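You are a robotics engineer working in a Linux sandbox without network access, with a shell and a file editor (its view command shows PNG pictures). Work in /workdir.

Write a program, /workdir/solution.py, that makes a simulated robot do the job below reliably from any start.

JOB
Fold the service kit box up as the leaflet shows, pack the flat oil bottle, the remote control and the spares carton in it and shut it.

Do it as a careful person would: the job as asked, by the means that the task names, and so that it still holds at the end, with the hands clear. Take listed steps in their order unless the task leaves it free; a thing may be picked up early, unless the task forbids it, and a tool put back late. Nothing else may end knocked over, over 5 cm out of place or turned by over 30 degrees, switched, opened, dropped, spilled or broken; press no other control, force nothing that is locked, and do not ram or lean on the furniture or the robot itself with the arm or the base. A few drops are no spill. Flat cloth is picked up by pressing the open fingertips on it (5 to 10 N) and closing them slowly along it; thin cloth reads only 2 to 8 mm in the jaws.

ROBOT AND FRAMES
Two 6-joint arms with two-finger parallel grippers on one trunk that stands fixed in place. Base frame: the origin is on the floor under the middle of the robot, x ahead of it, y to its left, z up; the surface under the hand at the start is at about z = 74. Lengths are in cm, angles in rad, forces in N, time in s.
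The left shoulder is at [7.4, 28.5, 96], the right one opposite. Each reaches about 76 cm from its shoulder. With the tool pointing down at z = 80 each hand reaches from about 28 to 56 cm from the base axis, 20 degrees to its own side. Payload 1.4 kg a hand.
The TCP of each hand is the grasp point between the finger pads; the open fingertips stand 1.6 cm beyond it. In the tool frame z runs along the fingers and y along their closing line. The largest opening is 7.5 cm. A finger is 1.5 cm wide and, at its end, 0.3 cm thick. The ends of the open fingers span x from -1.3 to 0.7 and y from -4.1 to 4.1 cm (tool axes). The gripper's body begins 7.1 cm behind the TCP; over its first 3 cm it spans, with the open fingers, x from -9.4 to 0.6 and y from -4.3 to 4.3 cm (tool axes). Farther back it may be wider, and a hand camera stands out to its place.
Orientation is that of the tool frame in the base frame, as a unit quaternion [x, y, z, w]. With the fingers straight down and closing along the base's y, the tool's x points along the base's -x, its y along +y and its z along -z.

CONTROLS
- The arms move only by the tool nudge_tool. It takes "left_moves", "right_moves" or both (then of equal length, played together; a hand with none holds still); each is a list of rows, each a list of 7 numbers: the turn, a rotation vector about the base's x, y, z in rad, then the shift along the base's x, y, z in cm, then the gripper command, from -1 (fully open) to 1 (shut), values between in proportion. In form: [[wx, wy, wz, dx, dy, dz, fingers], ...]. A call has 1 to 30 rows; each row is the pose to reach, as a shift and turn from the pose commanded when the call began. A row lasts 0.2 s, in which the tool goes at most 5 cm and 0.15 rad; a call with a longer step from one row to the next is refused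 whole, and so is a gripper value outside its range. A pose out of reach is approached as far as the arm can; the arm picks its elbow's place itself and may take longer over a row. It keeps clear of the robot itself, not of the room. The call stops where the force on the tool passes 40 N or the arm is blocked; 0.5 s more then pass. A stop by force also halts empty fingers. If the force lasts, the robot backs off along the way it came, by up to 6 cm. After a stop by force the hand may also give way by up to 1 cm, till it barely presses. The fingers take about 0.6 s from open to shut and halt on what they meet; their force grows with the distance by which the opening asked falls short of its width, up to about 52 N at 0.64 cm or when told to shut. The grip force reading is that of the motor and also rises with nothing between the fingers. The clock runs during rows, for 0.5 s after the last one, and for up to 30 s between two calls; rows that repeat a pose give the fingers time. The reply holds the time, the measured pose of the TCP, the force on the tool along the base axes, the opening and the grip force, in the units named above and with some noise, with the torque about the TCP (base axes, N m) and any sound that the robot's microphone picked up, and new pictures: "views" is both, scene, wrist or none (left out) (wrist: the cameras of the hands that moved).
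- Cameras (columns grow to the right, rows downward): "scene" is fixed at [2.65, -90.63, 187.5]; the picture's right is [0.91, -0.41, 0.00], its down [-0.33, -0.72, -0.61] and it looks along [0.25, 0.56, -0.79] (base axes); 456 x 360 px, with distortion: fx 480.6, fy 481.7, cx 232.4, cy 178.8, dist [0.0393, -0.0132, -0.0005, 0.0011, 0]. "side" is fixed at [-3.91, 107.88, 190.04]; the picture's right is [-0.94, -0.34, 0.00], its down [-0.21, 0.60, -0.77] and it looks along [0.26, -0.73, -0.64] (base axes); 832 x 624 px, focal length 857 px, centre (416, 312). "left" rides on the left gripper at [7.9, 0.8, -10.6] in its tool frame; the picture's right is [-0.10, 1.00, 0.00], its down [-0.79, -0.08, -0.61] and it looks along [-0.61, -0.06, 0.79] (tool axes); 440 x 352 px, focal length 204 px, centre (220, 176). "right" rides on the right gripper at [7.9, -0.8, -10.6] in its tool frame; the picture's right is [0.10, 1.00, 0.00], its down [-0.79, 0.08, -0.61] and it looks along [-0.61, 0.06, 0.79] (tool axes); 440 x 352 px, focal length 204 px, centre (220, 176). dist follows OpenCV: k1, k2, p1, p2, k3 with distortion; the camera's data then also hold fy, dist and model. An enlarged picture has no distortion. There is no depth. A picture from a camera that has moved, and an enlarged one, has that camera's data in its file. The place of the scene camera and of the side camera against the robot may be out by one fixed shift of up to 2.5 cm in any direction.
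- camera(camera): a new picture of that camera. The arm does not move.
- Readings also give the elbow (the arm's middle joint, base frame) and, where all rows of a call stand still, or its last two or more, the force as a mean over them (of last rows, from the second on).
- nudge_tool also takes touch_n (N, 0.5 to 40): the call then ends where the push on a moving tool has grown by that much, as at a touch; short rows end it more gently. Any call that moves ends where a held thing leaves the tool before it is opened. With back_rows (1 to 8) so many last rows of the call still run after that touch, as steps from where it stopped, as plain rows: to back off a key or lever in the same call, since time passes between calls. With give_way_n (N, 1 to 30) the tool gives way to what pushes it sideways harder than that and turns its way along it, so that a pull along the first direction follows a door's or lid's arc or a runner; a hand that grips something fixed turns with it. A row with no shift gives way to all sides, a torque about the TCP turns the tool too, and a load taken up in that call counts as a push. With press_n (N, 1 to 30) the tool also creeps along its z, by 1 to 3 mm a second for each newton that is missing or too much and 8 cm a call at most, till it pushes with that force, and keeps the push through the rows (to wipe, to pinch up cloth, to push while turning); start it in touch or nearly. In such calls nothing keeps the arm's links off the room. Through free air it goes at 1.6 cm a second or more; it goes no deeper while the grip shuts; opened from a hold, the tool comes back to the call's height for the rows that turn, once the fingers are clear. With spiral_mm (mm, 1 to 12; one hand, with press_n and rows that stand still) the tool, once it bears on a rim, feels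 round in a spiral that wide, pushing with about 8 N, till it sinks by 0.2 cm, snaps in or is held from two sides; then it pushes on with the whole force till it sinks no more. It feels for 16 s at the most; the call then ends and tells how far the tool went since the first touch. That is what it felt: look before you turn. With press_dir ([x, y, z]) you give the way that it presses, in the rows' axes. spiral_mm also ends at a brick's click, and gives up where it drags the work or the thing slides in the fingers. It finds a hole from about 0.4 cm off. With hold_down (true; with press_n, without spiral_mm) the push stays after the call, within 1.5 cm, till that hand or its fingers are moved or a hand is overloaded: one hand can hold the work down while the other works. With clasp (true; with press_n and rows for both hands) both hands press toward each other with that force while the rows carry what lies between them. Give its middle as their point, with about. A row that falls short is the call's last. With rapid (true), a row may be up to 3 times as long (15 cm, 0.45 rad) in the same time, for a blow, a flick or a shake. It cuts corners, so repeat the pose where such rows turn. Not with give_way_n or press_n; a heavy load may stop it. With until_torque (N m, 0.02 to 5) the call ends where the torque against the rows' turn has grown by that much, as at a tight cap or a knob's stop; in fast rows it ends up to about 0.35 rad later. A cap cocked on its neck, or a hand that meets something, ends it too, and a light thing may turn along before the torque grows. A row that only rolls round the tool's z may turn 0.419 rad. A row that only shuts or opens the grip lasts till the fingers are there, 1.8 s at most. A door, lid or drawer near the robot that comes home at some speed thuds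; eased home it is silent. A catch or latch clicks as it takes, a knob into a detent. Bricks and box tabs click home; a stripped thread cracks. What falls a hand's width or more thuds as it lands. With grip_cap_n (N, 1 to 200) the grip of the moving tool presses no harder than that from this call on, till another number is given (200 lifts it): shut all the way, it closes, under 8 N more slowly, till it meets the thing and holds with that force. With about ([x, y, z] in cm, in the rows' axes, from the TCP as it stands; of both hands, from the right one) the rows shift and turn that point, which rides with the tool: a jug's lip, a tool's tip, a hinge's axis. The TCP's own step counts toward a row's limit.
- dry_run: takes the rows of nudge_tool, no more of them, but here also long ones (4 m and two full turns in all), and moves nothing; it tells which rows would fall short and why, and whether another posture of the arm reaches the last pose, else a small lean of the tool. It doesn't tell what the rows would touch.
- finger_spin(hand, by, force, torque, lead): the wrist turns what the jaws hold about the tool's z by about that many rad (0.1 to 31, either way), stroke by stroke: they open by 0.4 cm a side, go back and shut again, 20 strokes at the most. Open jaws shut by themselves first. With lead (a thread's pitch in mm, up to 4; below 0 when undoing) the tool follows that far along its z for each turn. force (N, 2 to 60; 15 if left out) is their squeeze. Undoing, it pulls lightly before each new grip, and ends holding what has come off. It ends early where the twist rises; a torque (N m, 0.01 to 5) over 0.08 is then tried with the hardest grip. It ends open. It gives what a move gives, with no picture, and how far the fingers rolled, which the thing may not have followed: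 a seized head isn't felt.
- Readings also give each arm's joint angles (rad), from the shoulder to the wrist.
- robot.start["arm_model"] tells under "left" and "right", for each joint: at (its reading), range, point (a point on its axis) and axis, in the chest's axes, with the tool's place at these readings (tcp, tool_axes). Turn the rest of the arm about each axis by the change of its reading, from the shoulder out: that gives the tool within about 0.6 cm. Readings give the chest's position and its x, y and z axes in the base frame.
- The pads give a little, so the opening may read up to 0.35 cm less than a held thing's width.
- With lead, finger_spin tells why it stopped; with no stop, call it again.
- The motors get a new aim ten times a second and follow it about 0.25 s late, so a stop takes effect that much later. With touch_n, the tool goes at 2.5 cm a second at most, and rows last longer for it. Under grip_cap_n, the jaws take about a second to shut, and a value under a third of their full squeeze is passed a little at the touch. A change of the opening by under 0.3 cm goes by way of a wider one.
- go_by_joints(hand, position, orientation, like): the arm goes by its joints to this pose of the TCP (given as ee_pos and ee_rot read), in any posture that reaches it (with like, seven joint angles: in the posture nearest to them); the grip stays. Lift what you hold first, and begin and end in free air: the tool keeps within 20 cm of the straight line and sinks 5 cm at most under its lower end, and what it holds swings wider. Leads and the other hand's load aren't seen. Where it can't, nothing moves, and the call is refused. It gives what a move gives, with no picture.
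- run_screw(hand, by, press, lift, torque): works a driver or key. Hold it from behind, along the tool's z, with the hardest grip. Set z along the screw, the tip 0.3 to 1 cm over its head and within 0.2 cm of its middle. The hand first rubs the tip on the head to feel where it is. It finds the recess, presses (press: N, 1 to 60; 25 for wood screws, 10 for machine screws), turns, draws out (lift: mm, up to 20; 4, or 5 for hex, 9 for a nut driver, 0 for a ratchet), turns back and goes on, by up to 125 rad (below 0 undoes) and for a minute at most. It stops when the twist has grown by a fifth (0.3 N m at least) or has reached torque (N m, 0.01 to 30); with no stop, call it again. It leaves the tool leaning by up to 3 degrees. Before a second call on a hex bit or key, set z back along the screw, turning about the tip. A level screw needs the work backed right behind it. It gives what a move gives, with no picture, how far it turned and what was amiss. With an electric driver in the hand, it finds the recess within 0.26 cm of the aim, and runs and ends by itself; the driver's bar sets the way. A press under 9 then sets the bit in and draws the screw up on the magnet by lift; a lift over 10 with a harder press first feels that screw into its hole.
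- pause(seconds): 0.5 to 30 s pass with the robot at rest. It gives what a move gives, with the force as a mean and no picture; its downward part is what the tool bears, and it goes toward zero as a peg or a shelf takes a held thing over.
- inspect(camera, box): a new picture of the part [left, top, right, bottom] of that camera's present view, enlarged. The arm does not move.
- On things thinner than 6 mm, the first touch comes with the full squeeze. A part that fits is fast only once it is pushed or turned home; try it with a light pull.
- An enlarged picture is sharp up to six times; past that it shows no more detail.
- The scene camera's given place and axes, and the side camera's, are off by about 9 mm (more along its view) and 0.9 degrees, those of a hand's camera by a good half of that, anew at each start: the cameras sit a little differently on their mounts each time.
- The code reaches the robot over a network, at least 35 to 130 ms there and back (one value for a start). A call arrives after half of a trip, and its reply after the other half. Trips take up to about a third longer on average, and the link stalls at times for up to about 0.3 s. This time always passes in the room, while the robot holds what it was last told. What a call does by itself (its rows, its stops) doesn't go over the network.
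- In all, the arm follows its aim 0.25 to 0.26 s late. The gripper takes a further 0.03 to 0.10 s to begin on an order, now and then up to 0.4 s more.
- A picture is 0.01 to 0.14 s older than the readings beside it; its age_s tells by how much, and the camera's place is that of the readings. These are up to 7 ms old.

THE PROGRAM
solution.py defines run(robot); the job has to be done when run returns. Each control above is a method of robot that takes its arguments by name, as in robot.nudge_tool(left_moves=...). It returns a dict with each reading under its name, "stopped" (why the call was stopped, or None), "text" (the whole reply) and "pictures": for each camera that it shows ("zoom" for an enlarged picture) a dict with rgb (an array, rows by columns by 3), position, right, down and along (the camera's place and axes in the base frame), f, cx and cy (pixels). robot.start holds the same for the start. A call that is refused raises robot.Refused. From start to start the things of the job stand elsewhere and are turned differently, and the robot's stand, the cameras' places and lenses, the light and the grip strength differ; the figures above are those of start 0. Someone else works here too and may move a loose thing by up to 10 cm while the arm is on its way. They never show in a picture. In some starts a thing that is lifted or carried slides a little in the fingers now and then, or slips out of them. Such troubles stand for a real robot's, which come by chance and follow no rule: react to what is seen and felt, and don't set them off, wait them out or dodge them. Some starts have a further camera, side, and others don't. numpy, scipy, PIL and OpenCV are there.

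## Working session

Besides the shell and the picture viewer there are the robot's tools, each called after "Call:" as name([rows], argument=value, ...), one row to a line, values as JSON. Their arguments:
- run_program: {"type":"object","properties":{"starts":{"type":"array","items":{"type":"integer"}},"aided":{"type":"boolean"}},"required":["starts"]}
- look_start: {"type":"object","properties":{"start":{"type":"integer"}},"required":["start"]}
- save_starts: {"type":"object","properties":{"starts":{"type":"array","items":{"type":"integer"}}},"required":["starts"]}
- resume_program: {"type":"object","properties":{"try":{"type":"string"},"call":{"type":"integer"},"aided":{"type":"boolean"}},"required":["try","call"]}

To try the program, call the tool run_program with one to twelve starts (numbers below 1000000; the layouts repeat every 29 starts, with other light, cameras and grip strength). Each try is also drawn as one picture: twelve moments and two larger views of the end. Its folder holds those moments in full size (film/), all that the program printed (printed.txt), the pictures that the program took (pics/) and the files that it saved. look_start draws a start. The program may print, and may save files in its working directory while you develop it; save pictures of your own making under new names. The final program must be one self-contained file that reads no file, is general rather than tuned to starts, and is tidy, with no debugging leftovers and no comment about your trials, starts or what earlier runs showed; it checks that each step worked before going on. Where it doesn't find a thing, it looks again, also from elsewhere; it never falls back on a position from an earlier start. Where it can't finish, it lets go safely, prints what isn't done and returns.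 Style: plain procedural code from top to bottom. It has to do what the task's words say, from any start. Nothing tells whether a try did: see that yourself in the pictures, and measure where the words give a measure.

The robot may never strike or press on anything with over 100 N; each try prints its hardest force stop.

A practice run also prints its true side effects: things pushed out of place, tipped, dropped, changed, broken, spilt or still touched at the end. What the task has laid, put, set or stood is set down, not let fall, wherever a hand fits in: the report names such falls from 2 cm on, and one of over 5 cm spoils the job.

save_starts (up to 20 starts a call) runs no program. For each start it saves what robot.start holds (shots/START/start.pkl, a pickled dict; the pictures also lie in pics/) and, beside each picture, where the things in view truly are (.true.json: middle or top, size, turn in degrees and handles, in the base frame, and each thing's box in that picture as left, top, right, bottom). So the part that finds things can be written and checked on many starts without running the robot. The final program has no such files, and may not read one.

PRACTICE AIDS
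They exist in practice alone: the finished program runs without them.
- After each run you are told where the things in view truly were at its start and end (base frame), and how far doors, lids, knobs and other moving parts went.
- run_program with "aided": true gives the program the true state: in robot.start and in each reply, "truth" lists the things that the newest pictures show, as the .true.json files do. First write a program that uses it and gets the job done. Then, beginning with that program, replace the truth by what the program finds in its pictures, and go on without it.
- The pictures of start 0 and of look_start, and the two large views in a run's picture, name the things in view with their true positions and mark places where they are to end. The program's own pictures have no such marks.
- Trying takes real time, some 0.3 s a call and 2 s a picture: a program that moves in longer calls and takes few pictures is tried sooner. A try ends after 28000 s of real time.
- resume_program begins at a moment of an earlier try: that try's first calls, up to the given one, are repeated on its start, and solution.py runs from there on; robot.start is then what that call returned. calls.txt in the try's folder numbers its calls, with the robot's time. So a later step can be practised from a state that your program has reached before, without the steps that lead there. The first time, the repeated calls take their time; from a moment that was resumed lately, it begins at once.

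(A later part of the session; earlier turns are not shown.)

View /workdir/runs/023_start16/film.png

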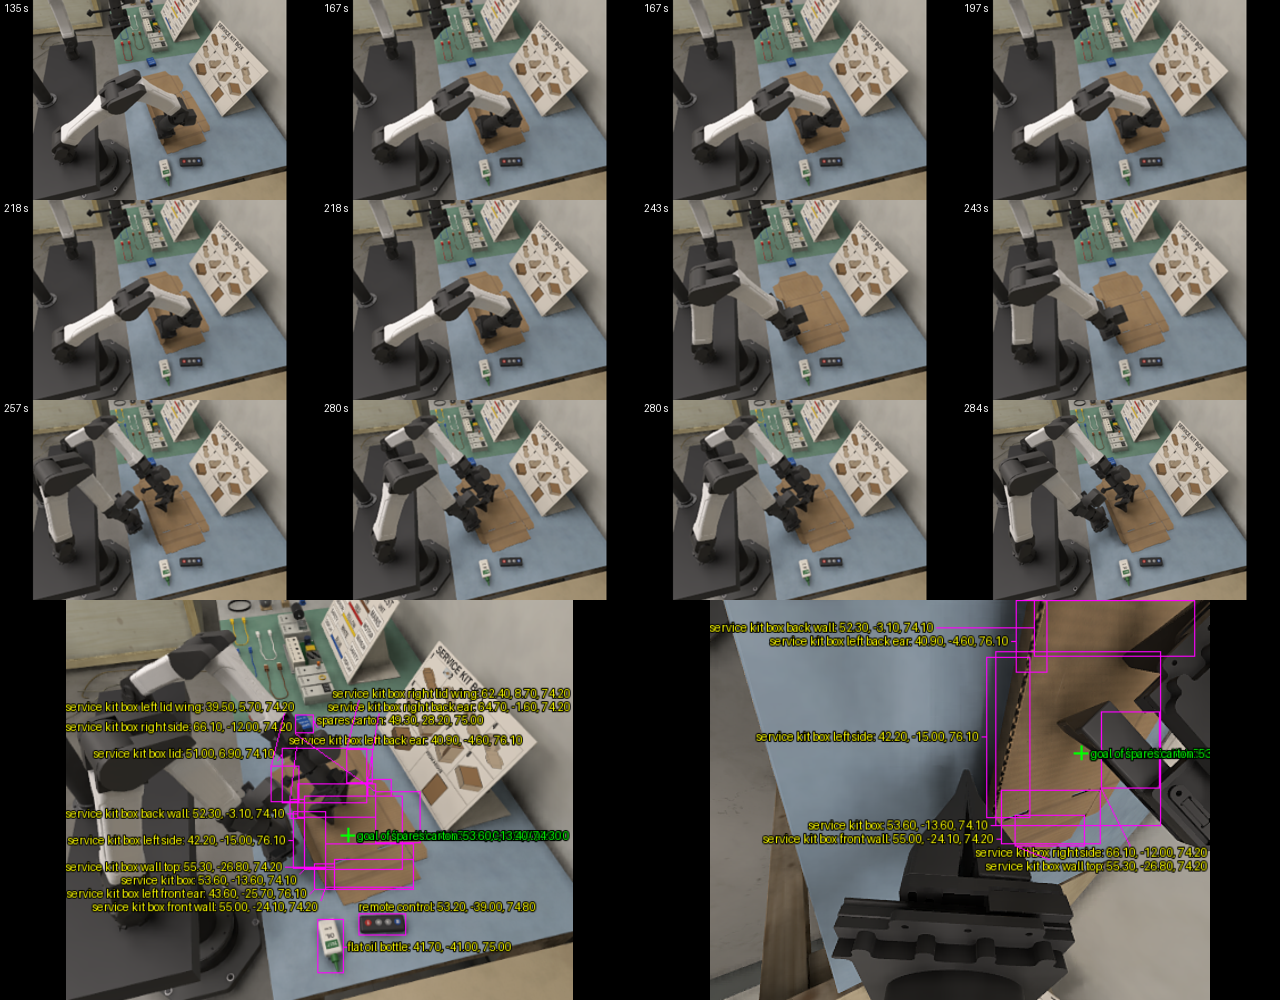

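```bash
cd /workdir; ls; ls dev; cat dev/p1_arm.py
```

```text
dev
pics
runs
shots
solution.py
start0
tmp
base.py
build.py
cal1.py
cal2.py
d0.py
e1.py
e10.py
e11.py
e12.py
e13.py
e14.py
e15.py
e2.py
e3.py
e4.py
e5.py
e6.py
e7.py
e8.py
e9.py
est16.txt
fr1.py
kin.py
lg.py
map1.py
mont.py
outl.py
p1_arm.py
p2_see.py
p3_setup.py
t_cal.py
tips.py
top.py
"""Fold the service kit box, pack it and shut it."""
import itertools

import cv2
import numpy as np
from scipy.ndimage import map_coordinates
from scipy.spatial.transform import Rotation

HANDS = ('left', 'right')
OTHER = {'left': 'right', 'right': 'left'}
X, Y, Z = np.eye(3)

# Everything the program has learnt so far in this run.
S = {}


class Trouble(Exception):
    """A step that could not be finished."""


# ---------------------------------------------------------------- geometry

def vec(*v):
    return np.array(v, float)


def unit(v):
    return np.asarray(v, float) / np.linalg.norm(v)


def turn(axis, angle=1.0):
    """Rotation matrix of the rotation vector axis * angle."""
    return cv2.Rodrigues(np.asarray(axis, float) * angle)[0]


def rotvec(R):
    return Rotation.from_matrix(R).as_rotvec()


def tool_axes(along, closing):
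    """Tool orientation from the way the fingers point and their closing line."""
    z = unit(along)
    y = unit(closing - z * np.dot(closing, z))
    return np.column_stack([np.cross(y, z), y, z])


# ---------------------------------------------------------------- the arms

SHOULDER = {'left': vec(6, 30, 96), 'right': vec(6, -30, 96)}
UPPER, FORE, CRANK, WRIST = 26.4, 25.22, 0.2402, 7.4
HAND = vec(4.45, 0, 16.63)
LOW = vec(-2.58, -1.53, 0.04, -1.53, 0.04, -2.05)
HIGH = vec(2.58, 2.05, 3.05, 1.53, 3.10, 2.05)
FRICTION = vec(4, 13, 9, 6, 6, 6) / 1000     # rad by which a joint trails its command
BACKLASH = 0.0022                            # rad by which a link trails its motor
SAG = vec(0, 0.5, 2, 3, 2, 0) / 1000           # rad per N m between motor and link
STIFF = vec(80, 80, 80, 10, 10, 10)          # N m per rad
TIP = 1.6
OPEN = 7.5


def chain(hand, q):
    """TCP, tool axes, and a point and the axis of each joint."""
    R1 = turn(Z, q[0])
    p2 = SHOULDER[hand] + 2 * R1[:, 0]
    lean = lambda a: R1[:, 0] * np.sin(a) + Z * np.cos(a)
    p3 = p2 + UPPER * lean(q[1])
    p4 = p3 + FORE * lean(q[1] + q[2] - CRANK)
    R4 = R1 @ turn(Y, q[1] + q[2] + q[3])
    p5 = p4 + WRIST * R4[:, 2]
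    R = R4 @ turn(X, q[4] - np.pi / 2) @ turn(Z, q[5])
    return (p5 + R @ HAND, R, np.array([SHOULDER[hand], p2, p3, p4, p5, p5]),
            np.array([Z, R1[:, 1], R1[:, 1], R1[:, 1], R4[:, 0], R[:, 2]]))


def solve_arm(hand, p, R):
    """Joint angles for a tool pose, and the room left to the limits (below 0: out of reach)."""
    w = p - R @ HAND - SHOULDER[hand]
    q1 = np.arctan2(w[1], w[0])
    L = turn(Z, -q1) @ R
    pitch = np.arctan2(L[0, 2], L[2, 2]) % (2 * np.pi)
    M = turn(Y, -pitch) @ L
    r, z = np.hypot(w[0], w[1]) - 2 - WRIST * np.sin(pitch), w[2] - WRIST * np.cos(pitch)
    c = (r * r + z * z - UPPER ** 2 - FORE ** 2) / (2 * UPPER * FORE)
    bend = np.arccos(np.clip(c, -1, 1))
    q2 = np.arctan2(r, z) - np.arctan2(FORE * np.sin(bend), UPPER + FORE * np.cos(bend))
    q = vec(q1, q2, bend + CRANK, pitch - q2 - bend - CRANK,
            np.arctan2(-M[1, 2], M[2, 2]) + np.pi / 2, np.arctan2(-M[0, 1], M[0, 0]))
    return q, min((q - LOW).min(), (HIGH - q).min(), 2 * (0.98 - c))


def read_joints(hand, reply):
    """The six joint readings, both arms in the right arm's senses of turn."""
    q = np.array(reply[hand + '_joint angles'], float)[[0, 1, 3, 4, 5, 6]]
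    return q if hand == 'right' else q * vec(-1, 1, 1, 1, -1, -1) + vec(0, 0, 0, 0, np.pi, 0)


def torques(hand, q, goal):
    """Joint torques (N m) of a goal's force, which acts e cm from between the fingertips along their line."""
    p, R, at, axes = chain(hand, q)
    return (np.cross(p + R @ vec(0, goal['e'], TIP) - at, goal['f']) * axes).sum(1) / 100


def weight_torques(hand, q):
    p, R, at, axes = chain(hand, q)
    links = [(1, (at[1] + at[2]) / 2, 14.4), (2, (at[2] + at[3]) / 2, 9.6), (3, (at[3] + at[4]) / 2, 4.6),
             (4, at[4], 3.9), (5, at[4] + 6.5 * R[:, 2], 6.9)]
    return sum((np.cross(c - at, -n * Z) * axes).sum(1) * (np.arange(6) <= j) for j, c, n in links) / 100


def link_shift(hand, q, sense, goal):
    """How far the links stand from their motors' readings, apart from the fixed offsets."""
    return SAG * (weight_torques(hand, q) - torques(hand, q, goal)) - BACKLASH * sense


def link_angles(hand):
    """Present joint readings with sag and backlash, but without the fixed offsets."""
    q = read_joints(hand, S['reply'])
    return q + link_shift(hand, q, S['sense'][hand], S['goal'][hand])


def hand_pose(hand):
    """Best knowledge of where the point between the fingertips is, and of the tool's axes."""
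    p, R = chain(hand, link_angles(hand) + S['est'][hand][:6])[:2]
    return p + TIP * R[:, 2], R


def call(name, **args):
    reply = getattr(S['robot'], name)(**args)
    if 'left_joint angles' in reply:
        S['reply'] = reply
    return reply


def start_arms(robot):
    S.update(robot=robot, reply=robot.start, cmd={}, goal={}, sense={}, trim={}, want={})
    for hand in HANDS:
        S['sense'][hand], S['trim'][hand] = np.zeros(6), np.zeros(6)
        S['goal'][hand] = {'f': np.zeros(3), 'w': OPEN, 'e': 0.0}
        resume_from_readings(hand)


def resume_from_readings(hand):
    reply = S['reply']
    S['cmd'][hand] = vec(*reply[hand + '_ee_pos']), Rotation.from_quat(reply[hand + '_ee_rot']).as_matrix()
    S['want'][hand] = read_joints(hand, reply)
    S['trim'][hand] = np.zeros(6)
    S['goal'][hand]['f'] = np.zeros(3)
    S['goal'][hand]['p'], S['goal'][hand]['R'] = hand_pose(hand)


def motor_angles(hand, goal, sense):
    """Joint readings at which the fingertips are truly at the goal."""
    q, room = solve_arm(hand, goal['p'] - TIP * goal['R'][:, 2], goal['R'])
    q = q - S['est'][hand][:6]
    return q - link_shift(hand, q, sense, goal), room


def blend(a, b, share):
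    out = {k: a[k] + share * (b[k] - a[k]) for k in 'pfwe'}
    out['R'] = turn(rotvec(b['R'] @ a['R'].T), share) @ a['R']
    return out


def move(step=2.0, still=1, views=None, **args):
    """Lead one or both hands through goals: dicts of the fingertips' place p, the tool's axes R,
    the opening w and the force f to push with. What a goal leaves out stays as it was."""
    ways = {h: args.pop(h) for h in HANDS if h in args}
    ways = {h: w if isinstance(w, list) else [w] for h, w in ways.items()}
    goals = {h: [S['goal'][h]] for h in ways}
    for i in range(max(map(len, ways.values()))):
        legs = {h: (goals[h][-1], {**goals[h][-1], **(w[i] if i < len(w) else {})}) for h, w in ways.items()}
        n = max(max(np.linalg.norm(b['p'] - a['p']) / step, np.linalg.norm(rotvec(b['R'] @ a['R'].T)) / 0.11,
                    np.linalg.norm(b['f'] - a['f']) / 4, abs(b['w'] - a['w']) / 2.5) for a, b in legs.values())
        n = max(1, int(np.ceil(n - 1e-6)))
        for h, (a, b) in legs.items():
            goals[h] += [blend(a, b, (k + 1) / n) for k in range(n)]
    rows = {h: [] for h in ways}
    for h in ways:
        sense, before = S['sense'][h], motor_angles(h, goals[h][0], 0)[0]
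        for goal in goals[h][1:] + goals[h][-1:] * still:
            q, room = motor_angles(h, goal, 0)
            if room < -0.02:
                raise Trouble('the %s hand cannot reach %s' % (h, np.round(goal['p'], 1)))
            sense, before = np.clip(sense + (q - before) / 0.003, -1, 1), q
            q = q + BACKLASH * sense
            aim = q + FRICTION * sense + torques(h, q, goal) / STIFF + S['trim'][h]
            rows[h].append((goal, sense, q, chain(h, np.clip(aim, LOW + vec(0, 0, 0.3, 0, 0, 0), HIGH))[:2]))
    return play(rows, views, args)


def play(rows, views, args):
    """Send the rows in calls of 30, with rows put in where a step would be too long."""
    last = {h: S['cmd'][h] for h in rows}
    fine = {h: [] for h in rows}
    for row in zip(*rows.values()):
        row = dict(zip(rows, row))
        steps = {h: (r[3][0] - last[h][0], rotvec(r[3][1] @ last[h][1].T)) for h, r in row.items()}
        n = 1 + int(max(max(np.linalg.norm(d) / 4.9, np.linalg.norm(w) / 0.147) for d, w in steps.values()))
        for h, (d, w) in steps.items():
            fine[h] += [row[h][:3] + ((last[h][0] + d * k / n, turn(w, k / n) @ last[h][1]),) for k in range(1, n + 1)]
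            last[h] = row[h][3]
    total = len(next(iter(fine.values())))
    for first in range(0, total, 30):
        more = {'views': views} if views and first + 30 >= total else {}
        for h in fine:
            p0, R0 = S['cmd'][h]
            part = fine[h][first:first + 30]
            more[h + '_moves'] = [[*rotvec(R @ R0.T).tolist(), *(p - p0).tolist(),
                                   float(np.clip(1 - 2 * goal['w'] / OPEN, -1, 1))] for goal, _, _, (p, R) in part]
            S['goal'][h], S['sense'][h], S['want'][h], S['cmd'][h] = part[-1]
        reply = call('nudge_tool', **args, **more)
        short = [h for h in fine if reply['stopped'] or h + ' hand out of reach' in reply['text']]
        for h in short:
            resume_from_readings(h)
        if short:
            break
    return reply


def miss(hand):
    """From the goal to where the fingertips are."""
    return hand_pose(hand)[0] - S['goal'][hand]['p']


def settle(*hands, within=0.12, views=None):
    """In free air: correct the command until the fingertips are at their goal."""
    for _ in range(3):
        off = [h for h in hands if np.linalg.norm(miss(h)) > within]
        if not off:
            break
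        for h in off:
            short = S['want'][h] - read_joints(h, S['reply'])
            sense = np.where(np.abs(short) > 0.002, np.sign(short), S['sense'][h])
            S['trim'][h] = np.clip(S['trim'][h] + 0.7 * short * (sense * S['sense'][h] > 0.5), -0.03, 0.03)
            S['sense'][h] = sense
        move(**{h: {} for h in off})
```

```bash
cd /workdir; cat dev/p2_see.py; cat dev/p3_setup.py
```

```text
# ---------------------------------------------------------------- the box

CARD = 0.3
# name: parent, a point of the crease, its axis, outline (cm, on the flat blank; y towards the lid)
PANELS = {
    'base': (None, None, None, [(-10.15, -8.15), (10.15, -8.15), (10.15, 8.15), (-10.15, 8.15)]),
    'front': ('base', (0, -8.15), -X, [(-10.35, -8.15), (-10.35, -12.97), (10.35, -12.97), (10.35, -8.15)]),
    'top': ('front', (0, -12.97), -X, [(-9.9, -12.97), (-9.9, -13.66), (9.9, -13.66), (9.9, -12.97)]),
    'inner': ('top', (0, -13.66), -X, [(-9.9, -13.66), (-9.7, -18.3), (-7.4, -18.3), (-7.25, -18.6), (-4.1, -18.6),
                                       (-3.95, -18.3), (3.95, -18.3), (4.1, -18.6), (7.25, -18.6), (7.4, -18.3),
                                       (9.7, -18.3), (9.9, -13.66)]),
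    'back': ('base', (0, 8.15), X, [(10.2, 8.15), (10.2, 12.95), (-10.2, 12.95), (-10.2, 8.15)]),
    'lid': ('back', (0, 12.95), X, [(9.75, 12.95), (9.75, 28.27), (-9.75, 28.27), (-9.75, 12.95)]),
    'flap': ('lid', (0, 28.27), X, [(9.2, 28.27), (8.05, 32.19), (-8.05, 32.19), (-9.2, 28.27)]),
}
for side, sign in (('+', 1), ('-', -1)):
    for name, parent, point, axis, outline in (
            ('side', 'base', (10.15, 0), -sign * Y, [(10.15, -7.85), (14.97, -7.85), (14.97, 7.85), (10.15, 7.85)]),
            ('ear', 'side' + side, (0, -7.82), -X,
             [(10.55, -7.82), (10.55, -13.8), (13.85, -13.8), (14.85, -12.1), (14.85, -7.82)]),
            ('rear', 'side' + side, (0, 7.82), X,
             [(14.85, 7.82), (14.85, 11.6), (13.85, 13.35), (10.55, 13.35), (10.55, 7.82)]),
            ('wing', 'lid', (9.7, 0), -sign * Y,
             [(9.7, 13.5), (10.8, 13.7), (12, 14.8), (13, 16.4), (13.75, 18), (13.75, 26), (9.7, 27.6)])):
        PANELS[name + side] = (parent, (sign * point[0], point[1]), axis, [(sign * x, y) for x, y in outline[::sign]])
CREASES = list(PANELS)[1:]


def cut_edges():
    """Points on the cut edges of each panel, with the outward direction there."""
    outlines = {n: np.float32(p[3]) for n, p in PANELS.items()}
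    found = []
    for name, outline in outlines.items():
        for a, b in zip(outline, np.roll(outline, -1, 0)):
            length = np.linalg.norm(b - a)
            out = vec(b[1] - a[1], a[0] - b[0]) / length
            for share in np.linspace(0.12, 0.88, int(length * 1.6)) if length > 1.5 else []:
                p = a + share * (b - a)
                if all(cv2.pointPolygonTest(o, tuple(p + 0.6 * out), False) < 0 for o in outlines.values()):
                    found.append((list(PANELS).index(name), *p, 0, *out, 0))
    found = np.array(found)
    return found[:, 0].astype(int), found[:, 1:4], found[:, 4:]


EDGE_PANEL, EDGE_POINT, EDGE_OUT = cut_edges()


def box_frame(est=None):
    """Middle of the base's underside, and the box's axes."""
    box = (est or S['est'])['box']
    return vec(box[0], box[1], (est or S['est'])['table'][0]), turn(Z, box[2])


def on_box(x, y, z=0.0):
    origin, axes = box_frame()
    return origin + axes @ vec(x, y, z)


def box_dir(x, y, z=0.0):
    return box_frame()[1] @ vec(x, y, z)


def panel_frames(est):
    """For each panel the rotation and shift from the flat blank to the base frame."""
    origin, axes = box_frame(est)
    frames = {'base': (axes, origin + Z * CARD / 2)}
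    for name in CREASES:
        parent, point, axis, _ = PANELS[name]
        R, t = frames[parent]
        fold = turn(axis, est[name][0])
        frames[name] = R @ fold, t + R @ (vec(*point, 0) - fold @ vec(*point, 0))
    return frames


# ---------------------------------------------------------------- seeing

FINGERTIP = vec(0.47, 3.9, 1.57)
# How far each unknown may be out before any picture is taken.
ARM_DOUBT = vec(0.012, 0.02, 0.025, 0.04, 0.04, 0.04, 0.5, 0.25, 0.5, 0.007, 0.007, 0.005)
PLAY = vec(1, 1.5, 2, 2.5, 2, 2.5) / 1000


def picture_axes(pic):
    return np.column_stack([pic['right'], pic['down'], pic['along']])


def take_view(camera, pic):
    """A picture with what is needed to place its camera."""
    view = {'camera': camera, 'rgb': pic['rgb'], 'f': vec(pic['f'], pic.get('fy', pic['f'])),
            'centre': vec(pic['cx'], pic['cy']) - 0.5, 'at': vec(*pic['position']), 'axes': picture_axes(pic)}
    if pic.get('dist') is not None and np.any(pic['dist']):
        K = np.array([[view['f'][0], 0, view['centre'][0]], [0, view['f'][1], view['centre'][1]], [0, 0, 1]])
        view['rgb'] = cv2.undistort(np.ascontiguousarray(pic['rgb']), K, np.array(pic['dist'], float))
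    if camera in HANDS:
        view['q'] = link_angles(camera)
        view['opening'] = S['reply'][camera + '_grip_width']
    return view


def look(camera):
    return take_view(camera, call('camera', camera=camera)['pictures'][camera])


def mount(hand, est):
    at, axes = S['mount'][hand]
    return at + est[hand][6:9], turn(est[hand][9:]) @ axes


def camera_pose(view, est, play=0):
    camera = view['camera']
    if camera not in HANDS:
        return view['at'] + est[camera][:3], turn(est[camera][3:]) @ view['axes']
    p, R = chain(camera, view['q'] + est[camera][:6] + play)[:2]
    at, axes = mount(camera, est)
    return p + R @ at, R @ axes


def project(view, pose, points):
    local = (points - pose[0]) @ pose[1]
    return view['f'] * local[..., :2] / np.maximum(local[..., 2:], 0.5) + view['centre']


def sample(image, pixels, **args):
    return map_coordinates(image, [pixels[..., 1], pixels[..., 0]], order=1, **args)


def start_estimates(start):
    S['est'] = {'box': np.zeros(3), 'table': vec(74), 'scene': np.zeros(6), 'side': np.zeros(6),
                'left': np.zeros(12), 'right': np.zeros(12), **{name: np.zeros(1) for name in CREASES}}
    S['mount'] = {}
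    for hand in HANDS:
        R = Rotation.from_quat(start[hand + '_ee_rot']).as_matrix()
        pic = start['pictures'][hand]
        S['mount'][hand] = R.T @ (vec(*pic['position']) - start[hand + '_ee_pos']), R.T @ picture_axes(pic)


def edge_points(est):
    """The cut edges' points on the card's inner face, a step outward and a step along, in the base frame."""
    frames = list(panel_frames(est).values())
    R, t = np.array([f[0] for f in frames])[EDGE_PANEL], np.array([f[1] for f in frames])[EDGE_PANEL]
    place = lambda v: np.einsum('nij,nj->ni', R, v)
    return place(EDGE_POINT + Z * CARD / 2) + t, place(EDGE_OUT), place(np.cross(Z, EDGE_OUT))


def match_edges(view, est, play, reach):
    """For each edge point, the place nearby where card gives way to something else."""
    if 'warm' not in view:
        rgb = view['rgb'].astype(np.float32)
        view['warm'] = cv2.GaussianBlur(rgb[..., 0] - rgb[..., 2], (0, 0), 0.6)
        grey = rgb.mean(2)
        dark = (grey < 0.55 * np.median(grey[view['warm'] >= np.percentile(view['warm'], 90)])).astype(np.uint8)
        view['hidden'] = cv2.dilate(cv2.erode(dark, None, iterations=3), None, iterations=6).astype(np.float32)
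    pose = camera_pose(view, est, play)
    points, out, along = edge_points(est)
    at = project(view, pose, points)
    d = project(view, pose, points + 0.1 * along) - at
    normal = np.c_[-d[:, 1], d[:, 0]] / (np.linalg.norm(d, axis=1)[:, None] + 1e-9)
    normal *= np.sign(((project(view, pose, points + 0.1 * out) - at) * normal).sum(1))[:, None]
    line = at[:, None] + normal[:, None] * np.arange(-reach - 1, reach + 1.01, 0.25)[:, None]
    warm = sample(view['warm'], line, mode='nearest')
    drop = (warm[:, :-8] - warm[:, 8:]) * (sample(view['hidden'], line, cval=1)[:, 4:-4] < 0.01)
    best, strength = drop.argmax(1), drop.max(1)
    good = (strength > max(0.35 * np.percentile(strength, 92), 6)) & (best > 0) & (best < drop.shape[1] - 1)
    return np.flatnonzero(good), line[good, best[good] + 4], normal[good]


def adjust(views, doubt, reaches, prior=None, extra=None, play_doubt=PLAY):
    """Fit the unknowns named in doubt (name: standard deviations) to the edges seen in the views.
    Returns the new estimates, and for each view the number of edge points that agree."""
    prior = prior or S['est']
    names = list(doubt)
    scale = np.concatenate([doubt[n] for n in names] + [play_doubt] * len(views))
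    cuts = np.cumsum([len(doubt[n]) for n in names])

    def unpack(x):
        parts = np.split(x * scale, cuts)
        return {**S['est'], **{n: prior[n] + d for n, d in zip(names, parts)}}, parts[-1].reshape(-1, 6)

    def errors(x, only=None):
        est, play = unpack(x)
        points = edge_points(est)[0]
        out = [((project(v, camera_pose(v, est, play[i]), points[m[0]]) - m[1]) * m[2]).sum(1)
               if only in (None, i) else now[i] for i, (v, m) in enumerate(zip(views, matches))]
        return out + [extra(est) if extra else np.zeros(0)]

    x = np.concatenate([S['est'][n] - prior[n] for n in names] + [np.zeros(6 * len(views))]) / scale
    for reach in reaches:
        est, play = unpack(x)
        matches = [match_edges(v, est, play[i], reach) for i, v in enumerate(views)]
        now = errors(x)
        e = np.concatenate(now)
        J = np.column_stack([np.concatenate(errors(x + 1e-3 * d, (k - cuts[-1]) // 6 if k >= cuts[-1] else None)) - e
                             for k, d in enumerate(np.eye(len(x)))]) / 1e-3
        noise, edge, dx = max(0.5, reach / 5), np.arange(len(e)) < len(e) - len(now[-1]), np.zeros(len(x))
        for _ in range(6):
            weight = np.where(edge, 0.2 / (noise ** 2 + (e + J @ dx) ** 2), 1)
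            dx = -np.linalg.solve(J.T @ (J * weight[:, None]) + np.eye(len(x)), J.T @ (weight * e) + x)
        x = x + dx
    return unpack(x)[0], [int((np.abs(e) < 1).sum()) for e in errors(x)[:-1]]


def find_fingertips(hand, views):
    """Pixels of the two open fingertips, from pictures with different things behind them."""
    grey = np.median([v['rgb'].astype(np.float32).mean(2) for v in views], 0)
    at, axes = S['mount'][hand]
    found = []
    for sign in (-1, 1):
        u, v = np.int32(project(views[0], (at, axes), FINGERTIP * vec(1, sign, 1)))
        patch = cv2.resize(grey[v - 16:v + 24, u - 20:u + 20], None, fx=5, fy=5, interpolation=cv2.INTER_CUBIC)
        dark = (patch < (np.percentile(patch[-40:], 15) + np.median(patch[:60])) / 2).astype(np.uint8)
        labels = cv2.connectedComponents(cv2.morphologyEx(dark, cv2.MORPH_OPEN, np.ones((7, 7))))[1]
        rows, cols = np.nonzero(labels == np.bincount(labels[-1][labels[-1] > 0], minlength=2).argmax())
        top = rows.min()
        found.append(vec(u - 20 + (cols[rows < top + 8].mean() - 2) / 5, v - 16 + (top - 2.5) / 5))
    return np.array(found)


def calibrate(views):
    """Joint offsets, camera mounts and the blank's place from pictures of the flat blank."""
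    start = dict(S['est'])
    tips = {h: find_fingertips(h, [v for v in views if v['camera'] == h]) for h in HANDS}
    lens = {v['camera']: v for v in views}

    def tip_errors(est):
        both = np.array([FINGERTIP * vec(1, -1, 1), FINGERTIP])
        return np.concatenate([(project(lens[h], mount(h, est), both) - tips[h]).ravel() / 0.4 for h in HANDS])

    doubt = {'box': vec(2, 2, 0.05), 'table': vec(0.3), 'left': ARM_DOUBT, 'right': ARM_DOUBT}
    S['est'], agree = adjust(views, doubt, (28, 22, 16, 12, 8, 5, 3, 2), start, tip_errors)
    S['tips'] = tips
    return agree


# ---------------------------------------------------------------- getting about

def by_joints(hand, goal, via=5):
    """Goals along the joint-space line from the present goal."""
    ends = [solve_arm(hand, g['p'] - TIP * g['R'][:, 2], g['R'])[0] for g in (S['goal'][hand], {**S['goal'][hand], **goal})]
    way = []
    for share in np.linspace(0, 1, via + 1)[1:]:
        p, R = chain(hand, ends[0] + share * (ends[1] - ends[0]))[:2]
        way.append({**goal, 'p': p + TIP * R[:, 2], 'R': R})
    return way


def outward(hand, p):
    """Level direction from the shoulder to a point."""
    return unit((p - SHOULDER[hand]) * vec(1, 1, 0))


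def natural(hand, p, lean=0.0, roll=0.0, swing=0.0):
    """Fingers down at p, leaning away from the shoulder and to its left, rolled about their axis."""
    out = outward(hand, p)
    left = np.cross(Z, out)
    return turn(left, -lean) @ turn(out, swing) @ tool_axes(-Z, left) @ turn(Z, roll)


def rest(hand):
    p = SHOULDER[hand] + vec(24, 2 if hand == 'left' else -2, -2)
    return {'p': p, 'R': natural(hand, p), 'f': np.zeros(3)}


def room(hand, goal):
    return solve_arm(hand, goal['p'] - TIP * goal['R'][:, 2], goal['R'])[1]


def viewpoint(hand, target, roll, swing, height):
    """A goal from which the hand's camera has the target a little above the fingertips in its picture."""
    best = None
    for lean in np.arange(-0.3, 0.71, 0.1):
        p = target + height * Z
        for _ in range(3):
            R = natural(hand, p, lean, roll, swing)
            eye, sight = R @ vec(7.9, 0, -12.2), R @ vec(-0.45, 0, 0.89)
            p = target + sight * (height + eye[2]) / sight[2] - eye
        goal = {'p': p, 'R': R, 'w': OPEN}
        score = min(room(hand, goal), 0.2) * 5 - abs(lean) * 0.3
        if best is None or score > best[0]:
            best = score, goal
    return best[1]


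def survey():
    """Both hands look at the flat blank from several postures."""
    views = []
    for hand in HANDS:
        move(step=4, **{OTHER[hand]: by_joints(OTHER[hand], rest(OTHER[hand]))})
        for roll, swing, height, y in ((0, 0, 18, 7), (1.2, 0.25, 11, 2), (0.2, -0.35, 9, 10), (-1.2, -0.1, 14, 7), (-0.4, 0.35, 9, 0)):
            goal = viewpoint(hand, on_box(0, y), roll, swing, height)
            if room(hand, goal) > 0.03:
                reply = move(step=4, views='wrist', **{hand: by_joints(hand, goal)})
                views.append(take_view(hand, reply['pictures'][hand]))
    agree = calibrate(views)
    for hand in HANDS:
        S['goal'][hand]['p'], S['goal'][hand]['R'] = hand_pose(hand)
    return agree


# Corners of the gripper's body and of the camera, from the fingertips, in tool axes.
HULL = np.array([(x, y, z) for x in (-9.4, 0.6) for y in (-4.3, 4.3) for z in (-8.7, -14)]
                + [(x, y, z) for x in (6, 10) for y in (-3, 3) for z in (-11.5, -15)])


def margin(hand, goal):
    """Room to the joint limits, the bench and the robot's own stand; above 0 the goal can be used."""
    q, left = solve_arm(hand, goal['p'] - TIP * goal['R'][:, 2], goal['R'])
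    if left < 0.03:
        return left - 0.03
    hull = goal['p'] + HULL @ goal['R'].T
    points, radius = np.vstack([hull, chain(hand, q)[2][3:5]]), np.r_[np.full(len(hull), 1.5), 5.5, 5.5]
    stand = np.maximum.reduce([points[:, 0] - 15, points[:, 2] - 89.3, np.abs(points[:, 1]) - 42]) - radius
    return min(left - 0.03, stand.min() / 20, (hull[:, 2].min() - S['est']['table'][0] - 1) / 20)


def choose(way, *options, hands=HANDS, cost=None):
    """The hand and the options for which way(*options) gives goals with the most room."""
    best = -np.inf, None
    for hand in hands:
        for option in itertools.product(*options):
            price = cost(hand, *option) if cost else 0
            least = 0.25
            for goal in way(*option):
                least = min(least, margin(hand, goal))
                if (least - price if least > 0 else least - 10) <= best[0]:
                    break
            else:
                best = (least - price if least > 0 else least - 10), (least, hand, *option)
    return best[1]
```

```bash
cd /workdir; cat dev/d0.py; cat dev/build.py; echo ------; cat dev/e15.py; echo -----; cat dev/e13.py; echo ----; cat dev/e7.py
```

```text
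# ======== development harness
import pickle, time, traceback, base64
LOG = []
_call = call
def call(name, **args):
    r = _call(name, **args)
    S['n'] = S.get('n', 0) + 1
    rec = {k: v for k, v in r.items() if k not in ('pictures', 'text')}
    rec['pics'] = {c: {a: b for a, b in p.items() if a != 'rgb'} for c, p in (r.get('pictures') or {}).items()}
    for c, p in (r.get('pictures') or {}).items():
        cv2.imwrite('c%03d_%s.png' % (S['n'], c), p['rgb'][:, :, ::-1])
    LOG.append((S['n'], name, args, rec, pickle.dumps({k: v for k, v in S.items() if k not in ('robot', 'reply') and not k.startswith('_')})))
    if r.get('stopped'): say('STOP', r['stopped'][:110])
    snd = [l for l in r['text'].split('\n') if name == 'nudge_tool' and not l.startswith(('left_', 'right_', 'chest', 'time_s')) and 'joints allow' not in l and 'stops so far' not in l and not r.get('stopped')]
    if snd: say('NOTE', snd)
    return r
def say(*a):
    with open('out.txt', 'a') as f: f.write('[%d] ' % S.get('n', 0) + ' '.join(str(np.round(x, 2)) if isinstance(x, (np.ndarray, float)) else str(x) for x in a) + '\n')
NAMES = {'left side': 'side-', 'right side': 'side+', 'left front ear': 'ear-', 'right front ear': 'ear+', 'left back ear': 'rear-', 'right back ear': 'rear+', 'front wall': 'front', 'wall top': 'top', 'inner wall': 'inner', 'back wall': 'back', 'lid': 'lid', 'lid flap': 'flap', 'left lid wing': 'wing-', 'right lid wing': 'wing+'}
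def things(r):
    out = {}
    for x in r.get('truth') or []:
        n = x['name'].replace('service kit ', '').replace('box ', '')
        out[NAMES.get(n, n)] = x
    return out
def true_box(T):
    b = T['box']; a = np.radians(b['yaw']); num = []
    for n in ('front', 'back'):
        if n in T: num.append((vec(*T[n]['pivot']) - b['centre']) * (1 if n == 'back' else -1))
    for n in ('side+', 'side-'):
        if n in T: num.append(turn(Z, np.pi / 2) @ (vec(*T[n]['pivot']) - b['centre']) * (1 if n == 'side+' else -1))
    if num:
        d = np.sum(num, 0); a2 = np.arctan2(-d[0], d[1]); a += np.clip((a2 - a + np.pi) % (2 * np.pi) - np.pi, -.009, .009)
    return vec(*b['centre'][:2], a)
def hinges(r):
    T = things(r)
    b = ' box %s %s t%s' % (T['box']['centre'], T['box']['yaw'], T['box']['tilt']) if 'box' in T else ''
    if b == S.get('_b'): b = ''
    elif b: S['_b'] = b
    return ' '.join('%s=%.0f' % (n, T[n]['now']) for n in CREASES if n in T and abs(T[n]['now']) > 0.5) + b
def show(h, tag=''):
    r = S['reply']; o, A = box_frame()
    f = lambda v, k=1: ','.join('%.*f' % (k, x) for x in v)
    say(tag, h[0].upper(), 'goal', f(A.T @ (S['goal'][h]['p'] - o)), 'miss', f(A.T @ miss(h), 2), 'F', f(A.T @ vec(*r.get(h + '_mean force', r[h + '_ft_force']))), 'w', r[h + '_grip_width'], hinges(r))
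def zoom(cam='side', P=None, rad=16):
    p = S['cams'][cam]; P = on_box(0, 0, 3) if P is None else P
    L = (P - p['position']) @ picture_axes(p); u, v = p['f'] * L[:2] / L[2] + [p['cx'], p['cy']]; s = p['f'] * rad / L[2]
    H, W = (624, 832) if cam == 'side' else (360, 456)
    return call('inspect', camera=cam, box=[int(max(0, u - s * 1.3)), int(max(0, v - s)), int(min(W, u + s * 1.3)), int(min(H, v + s))])
def peek(tag='', cam='side', P=None, rad=16):
    r = zoom(cam, P, rad); say(tag, 'peek', hinges(r)); return things(r)
def run(robot):
    np.set_printoptions(suppress=True, linewidth=200)
    try:
        if RESUME:
            S.update(pickle.loads(base64.b64decode(RESUME))); S['robot'] = robot; S['reply'] = robot.start
            for g in S['goal'].values(): g.setdefault('e', 0.0)
        else:
            pickle.dump({k: v for k, v in robot.start.items()}, open('start.pkl', 'wb'))
            S['cams'] = {c: {a: b for a, b in p.items() if a != 'rgb'} for c, p in robot.start['pictures'].items()}
        main(robot)
    except Exception:
        say(traceback.format_exc())
    finally:
        pickle.dump(LOG, open('log.pkl', 'wb'))
def tips(h, tag=''):
    r = S['reply']; o, A = box_frame(); p, R = hand_pose(h); w = r[h + '_grip_width']
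    f = lambda v, k=1: ','.join('%.*f' % (k, x) for x in v)
    t = sorted([A.T @ (p + s * w / 2 * R[:, 1] - o) for s in (1, -1)], key=lambda v: v[0] if abs((A.T @ R[:, 1])[0]) > abs((A.T @ R[:, 1])[1]) else v[1])
    z = A.T @ R[:, 2]
    say(tag, h[0].upper(), f(t[0], 2), '|', f(t[1], 2), 'tilt', f(np.degrees(np.arctan2(z[:2], -z[2])), 0), 'w', w, 'ff', r[h + '_finger_force'],
        'F', f(A.T @ vec(*r.get(h + '_mean force', r[h + '_ft_force']))), 'M', f(A.T @ vec(*r[h + '_ft_torque']), 2), hinges(r))
def best(h, p, z, y):
    return max((tool_axes(z, s * y) for s in (1, -1)), key=lambda R: room(h, dict(p=p, R=R)))
def sync(r=None):
    T = things(r or S['reply'])
    if 'box' in T:
        b = true_box(T); S['est']['box'] = S['gauge'] + b
    for n in CREASES:
        if n in T: S['est'][n] = vec(np.radians(T[n]['now']))
def deg(n): return float(np.degrees(S['est'][n][0]))
"""build.py exp.py [run_dir call]  -> solution.py"""
import sys,glob,pickle,base64
src=''.join(open(f).read() for f in sorted(glob.glob('/workdir/dev/p[0-9]_*.py')))+open('/workdir/dev/d0.py').read()
res='None'
if len(sys.argv)>2:
    L=pickle.load(open(sys.argv[2]+'/log.pkl','rb')); n=int(sys.argv[3])
    res=repr(base64.b64encode([l for l in L if l[0]==n][0][4]).decode())
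src+='\nRESUME = '+res+'\n'+open(sys.argv[1]).read()
compile(src,'solution.py','exec')
open('/workdir/solution.py','w').write(src)
------
def main(robot):
    h='right'; s=-1; y=1
    p=on_box(1,5,3); RL=natural('left',p,.75)
    move(step=4,left=by_joints('left',dict(p=p+3*Z,R=RL,w=7))); move(left=dict(p=p))
    move(left=[dict(p=on_box(1,5,.6)),dict(f=-14*Z)],still=2); tips('left')
    def arc(th,F=5,r=3.3):
        a=np.radians(th); n=box_dir(np.sin(a),0,np.cos(a))
        return dict(p=on_box(-10.15-r*np.cos(a),y,.15+r*np.sin(a))-.35*n,f=F*n)
    move(step=.7,right=arc(68,1),views='wrist'); tips(h)
    for th in (90,110,130,145,160,172):
        move(step=.5,right=arc(th),views='wrist',still=2); tips(h,th)
    move(step=.5,right=arc(180,10),views='wrist',still=2); tips(h,180)
    call('pause',seconds=10)
    move(step=.7,right=[arc(150,2),arc(120,0),arc(90,0),arc(60,0)],views='wrist',still=2); tips(h)
    peek()
-----
def main(robot):
    h='right'; s=-1; y=-2
    S['gauge']=vec(50.07-49.7,-14.47+14.3,0.0936-np.radians(5.4))
    sync(call('camera',camera='right')); say(S['est']['box'])
    def face(phi,sg,a,d=.5,**k):
        T=box_frame()[1]@turn(Y,-s*np.radians(a-90))
        return dict(p=on_box(s*10.15,y,.15)+T@vec(0,0,d),R=T@turn(X,np.radians(phi))@tool_axes(-Z,sg*X),e=0,**k)
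    def pose(phi,sg,a,w,d,z=.3,**k):
        T=box_frame()[1]@turn(Y,-s*np.radians(a))
        return dict(p=on_box(s*(10.15-d),y,z)+T@vec(s*w/2,0,0),R=T@turn(X,np.radians(phi))@tool_axes(-Z,sg*X),e=-s*sg*w/2,**k)
    phi,sg=20,1
    F=lambda *a,**k: face(phi,sg,*a,**k); G=lambda *a,**k: pose(phi,sg,*a,**k)
    move(step=2,right=F(52,9,w=5.5),grip_cap_n=30); move(step=1,right=F(52,2.9),views='wrist'); tips(h)
    move(step=.5,right=[F(52,2.2,w=3.5),F(52,1.5,w=1.8),F(52,1.1,w=0)],views='wrist',still=2); tips(h)
    for a in (70,90,110,122):
        move(step=.5,right=F(a,1.0,f=-2*Z),views='wrist',still=2); tips(h,a)
    move(step=.5,right=F(112,1.0,f=-2*Z),views='wrist',still=2); tips(h,112)
    move(step=.5,right=F(75,1.0,f=-2*Z),views='wrist',still=2); tips(h,75)
    move(right=[dict(w=3,f=0*Z),F(75,6)],views='wrist',still=2); tips(h,'open'); sync()
    d=5.1; L=4.82; phi=25
    move(step=1,right=[dict(G(3,7.5,d,6),w=7.5),dict(G(3,7.5,d,1))],views='wrist',grip_cap_n=40); tips(h)
    move(step=.4,right=[G(3,7.5,d),dict(f=-28*Z)],views='wrist',still=2); tips(h)
    def arc(th,r=3.2):
        th=np.radians(th); v=vec(d+r*np.cos(th),r*np.sin(th)); w=np.linalg.norm(v)
        return G(np.degrees(np.arctan2(v[1],v[0])),w,d,w=w) if 0 else dict(G(np.degrees(np.arctan2(v[1],v[0])),w,d),w=w)
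    move(step=.4,right=dict(G(10,6.3,d),w=6.3),views='wrist',still=2); tips(h)
    for th,r in ((95,2.4),(115,2.6),(135,2.7),(155,2.9),(172,3.2)):
        move(step=.4,right=arc(th,r),views='wrist',still=2); tips(h,th)
    move(step=.5,right=[dict(f=0*Z),G(10,7.5,d,7)|dict(w=7.5)],views='wrist',still=2); tips(h)
    peek(); call('pause',seconds=15); peek()
----
EST = {k: np.array(v) for k, v in {'box': [50.07272564582513, -14.46946259299777, 0.09355967856038551], 'table': [74.11422921227572], 'scene': [0.0, 0.0, 0.0, 0.0, 0.0, 0.0], 'side': [0.0, 0.0, 0.0, 0.0, 0.0, 0.0], 'left': [0.01033477129756877, -0.0020076649264333334, -0.018313132280953635, -0.0036129395601590944, 0.031042077016944673, 0.026132642690133198, -0.07087271735308244, 0.521113132095005, 0.6784925559457696, 0.00024810333779426945, 0.010782391763562578, 0.004739089578085639], 'right': [0.00720438269788902, -0.022463850724497, 0.006624492355107534, -0.02193512401900324, 0.034965633481838544, 0.0013507984141660715, -0.06167973086774518, -0.18000941362640754, -0.6548177029274579, 0.010991761435869862, 0.0025817489309837493, -0.001493475270889574], 'front': [0.0], 'top': [0.0], 'inner': [0.0], 'back': [0.0], 'lid': [0.0], 'flap': [0.0], 'side+': [0.0], 'ear+': [0.0], 'rear+': [0.0], 'wing+': [0.0], 'side-': [0.0], 'ear-': [0.0], 'rear-': [0.0], 'wing-': [0.0]}.items()}
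def main(robot):
    S['est']=EST
    for hand in HANDS:
        S['goal'][hand]['p'], S['goal'][hand]['R'] = hand_pose(hand)
    h='right'; y=9.7
    R0=best(h,on_box(-12,y,0),-Z,box_dir(1,0))
    def at(x,z,a,w,N=0,fx=0):
        T=turn(box_dir(0,1),np.radians(a))
        return dict(p=on_box(x,y,z)-T@box_dir(w/2,0),R=T@R0,w=w,f=-N*Z+box_dir(fx,0))
    move(step=4,right=by_joints(h,at(-9.7,5,-1,5.8))); move(right=at(-9.7,1,-1,5.8)); settle(h)
    move(step=.4,right=[at(-9.7,.3,-1,5.8),at(-9.7,.3,-1,5.8,12)],views='wrist',still=2); tips(h)
    for w in (5.3,4.8,4.3):
        move(right=dict(w=w),still=2,views='wrist'); tips(h)
    move(right=dict(w=3.9),still=2,views='wrist'); tips(h)
    call('inspect',camera='right',box=[140,100,300,220])
    def rot(a,w,N):
        T=turn(box_dir(0,1),np.radians(a))
        return dict(p=on_box(-10.15,y,.15)+T@box_dir(-2.55,0,-.15),R=T@R0,w=w,f=-N*Z)
    for a in (3,7,12,18,25,35,45):
        move(step=.4,right=rot(a,3.9,2),views='wrist',still=2); tips(h,a)
    peek()
    move(step=.4,right=dict(w=6),views='wrist',still=2); tips(h)
    move(step=1,right=dict(p=S['goal'][h]['p']-5*S['goal'][h]['R'][:,2],f=0*Z),views='wrist',still=2); tips(h)
    peek()
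```

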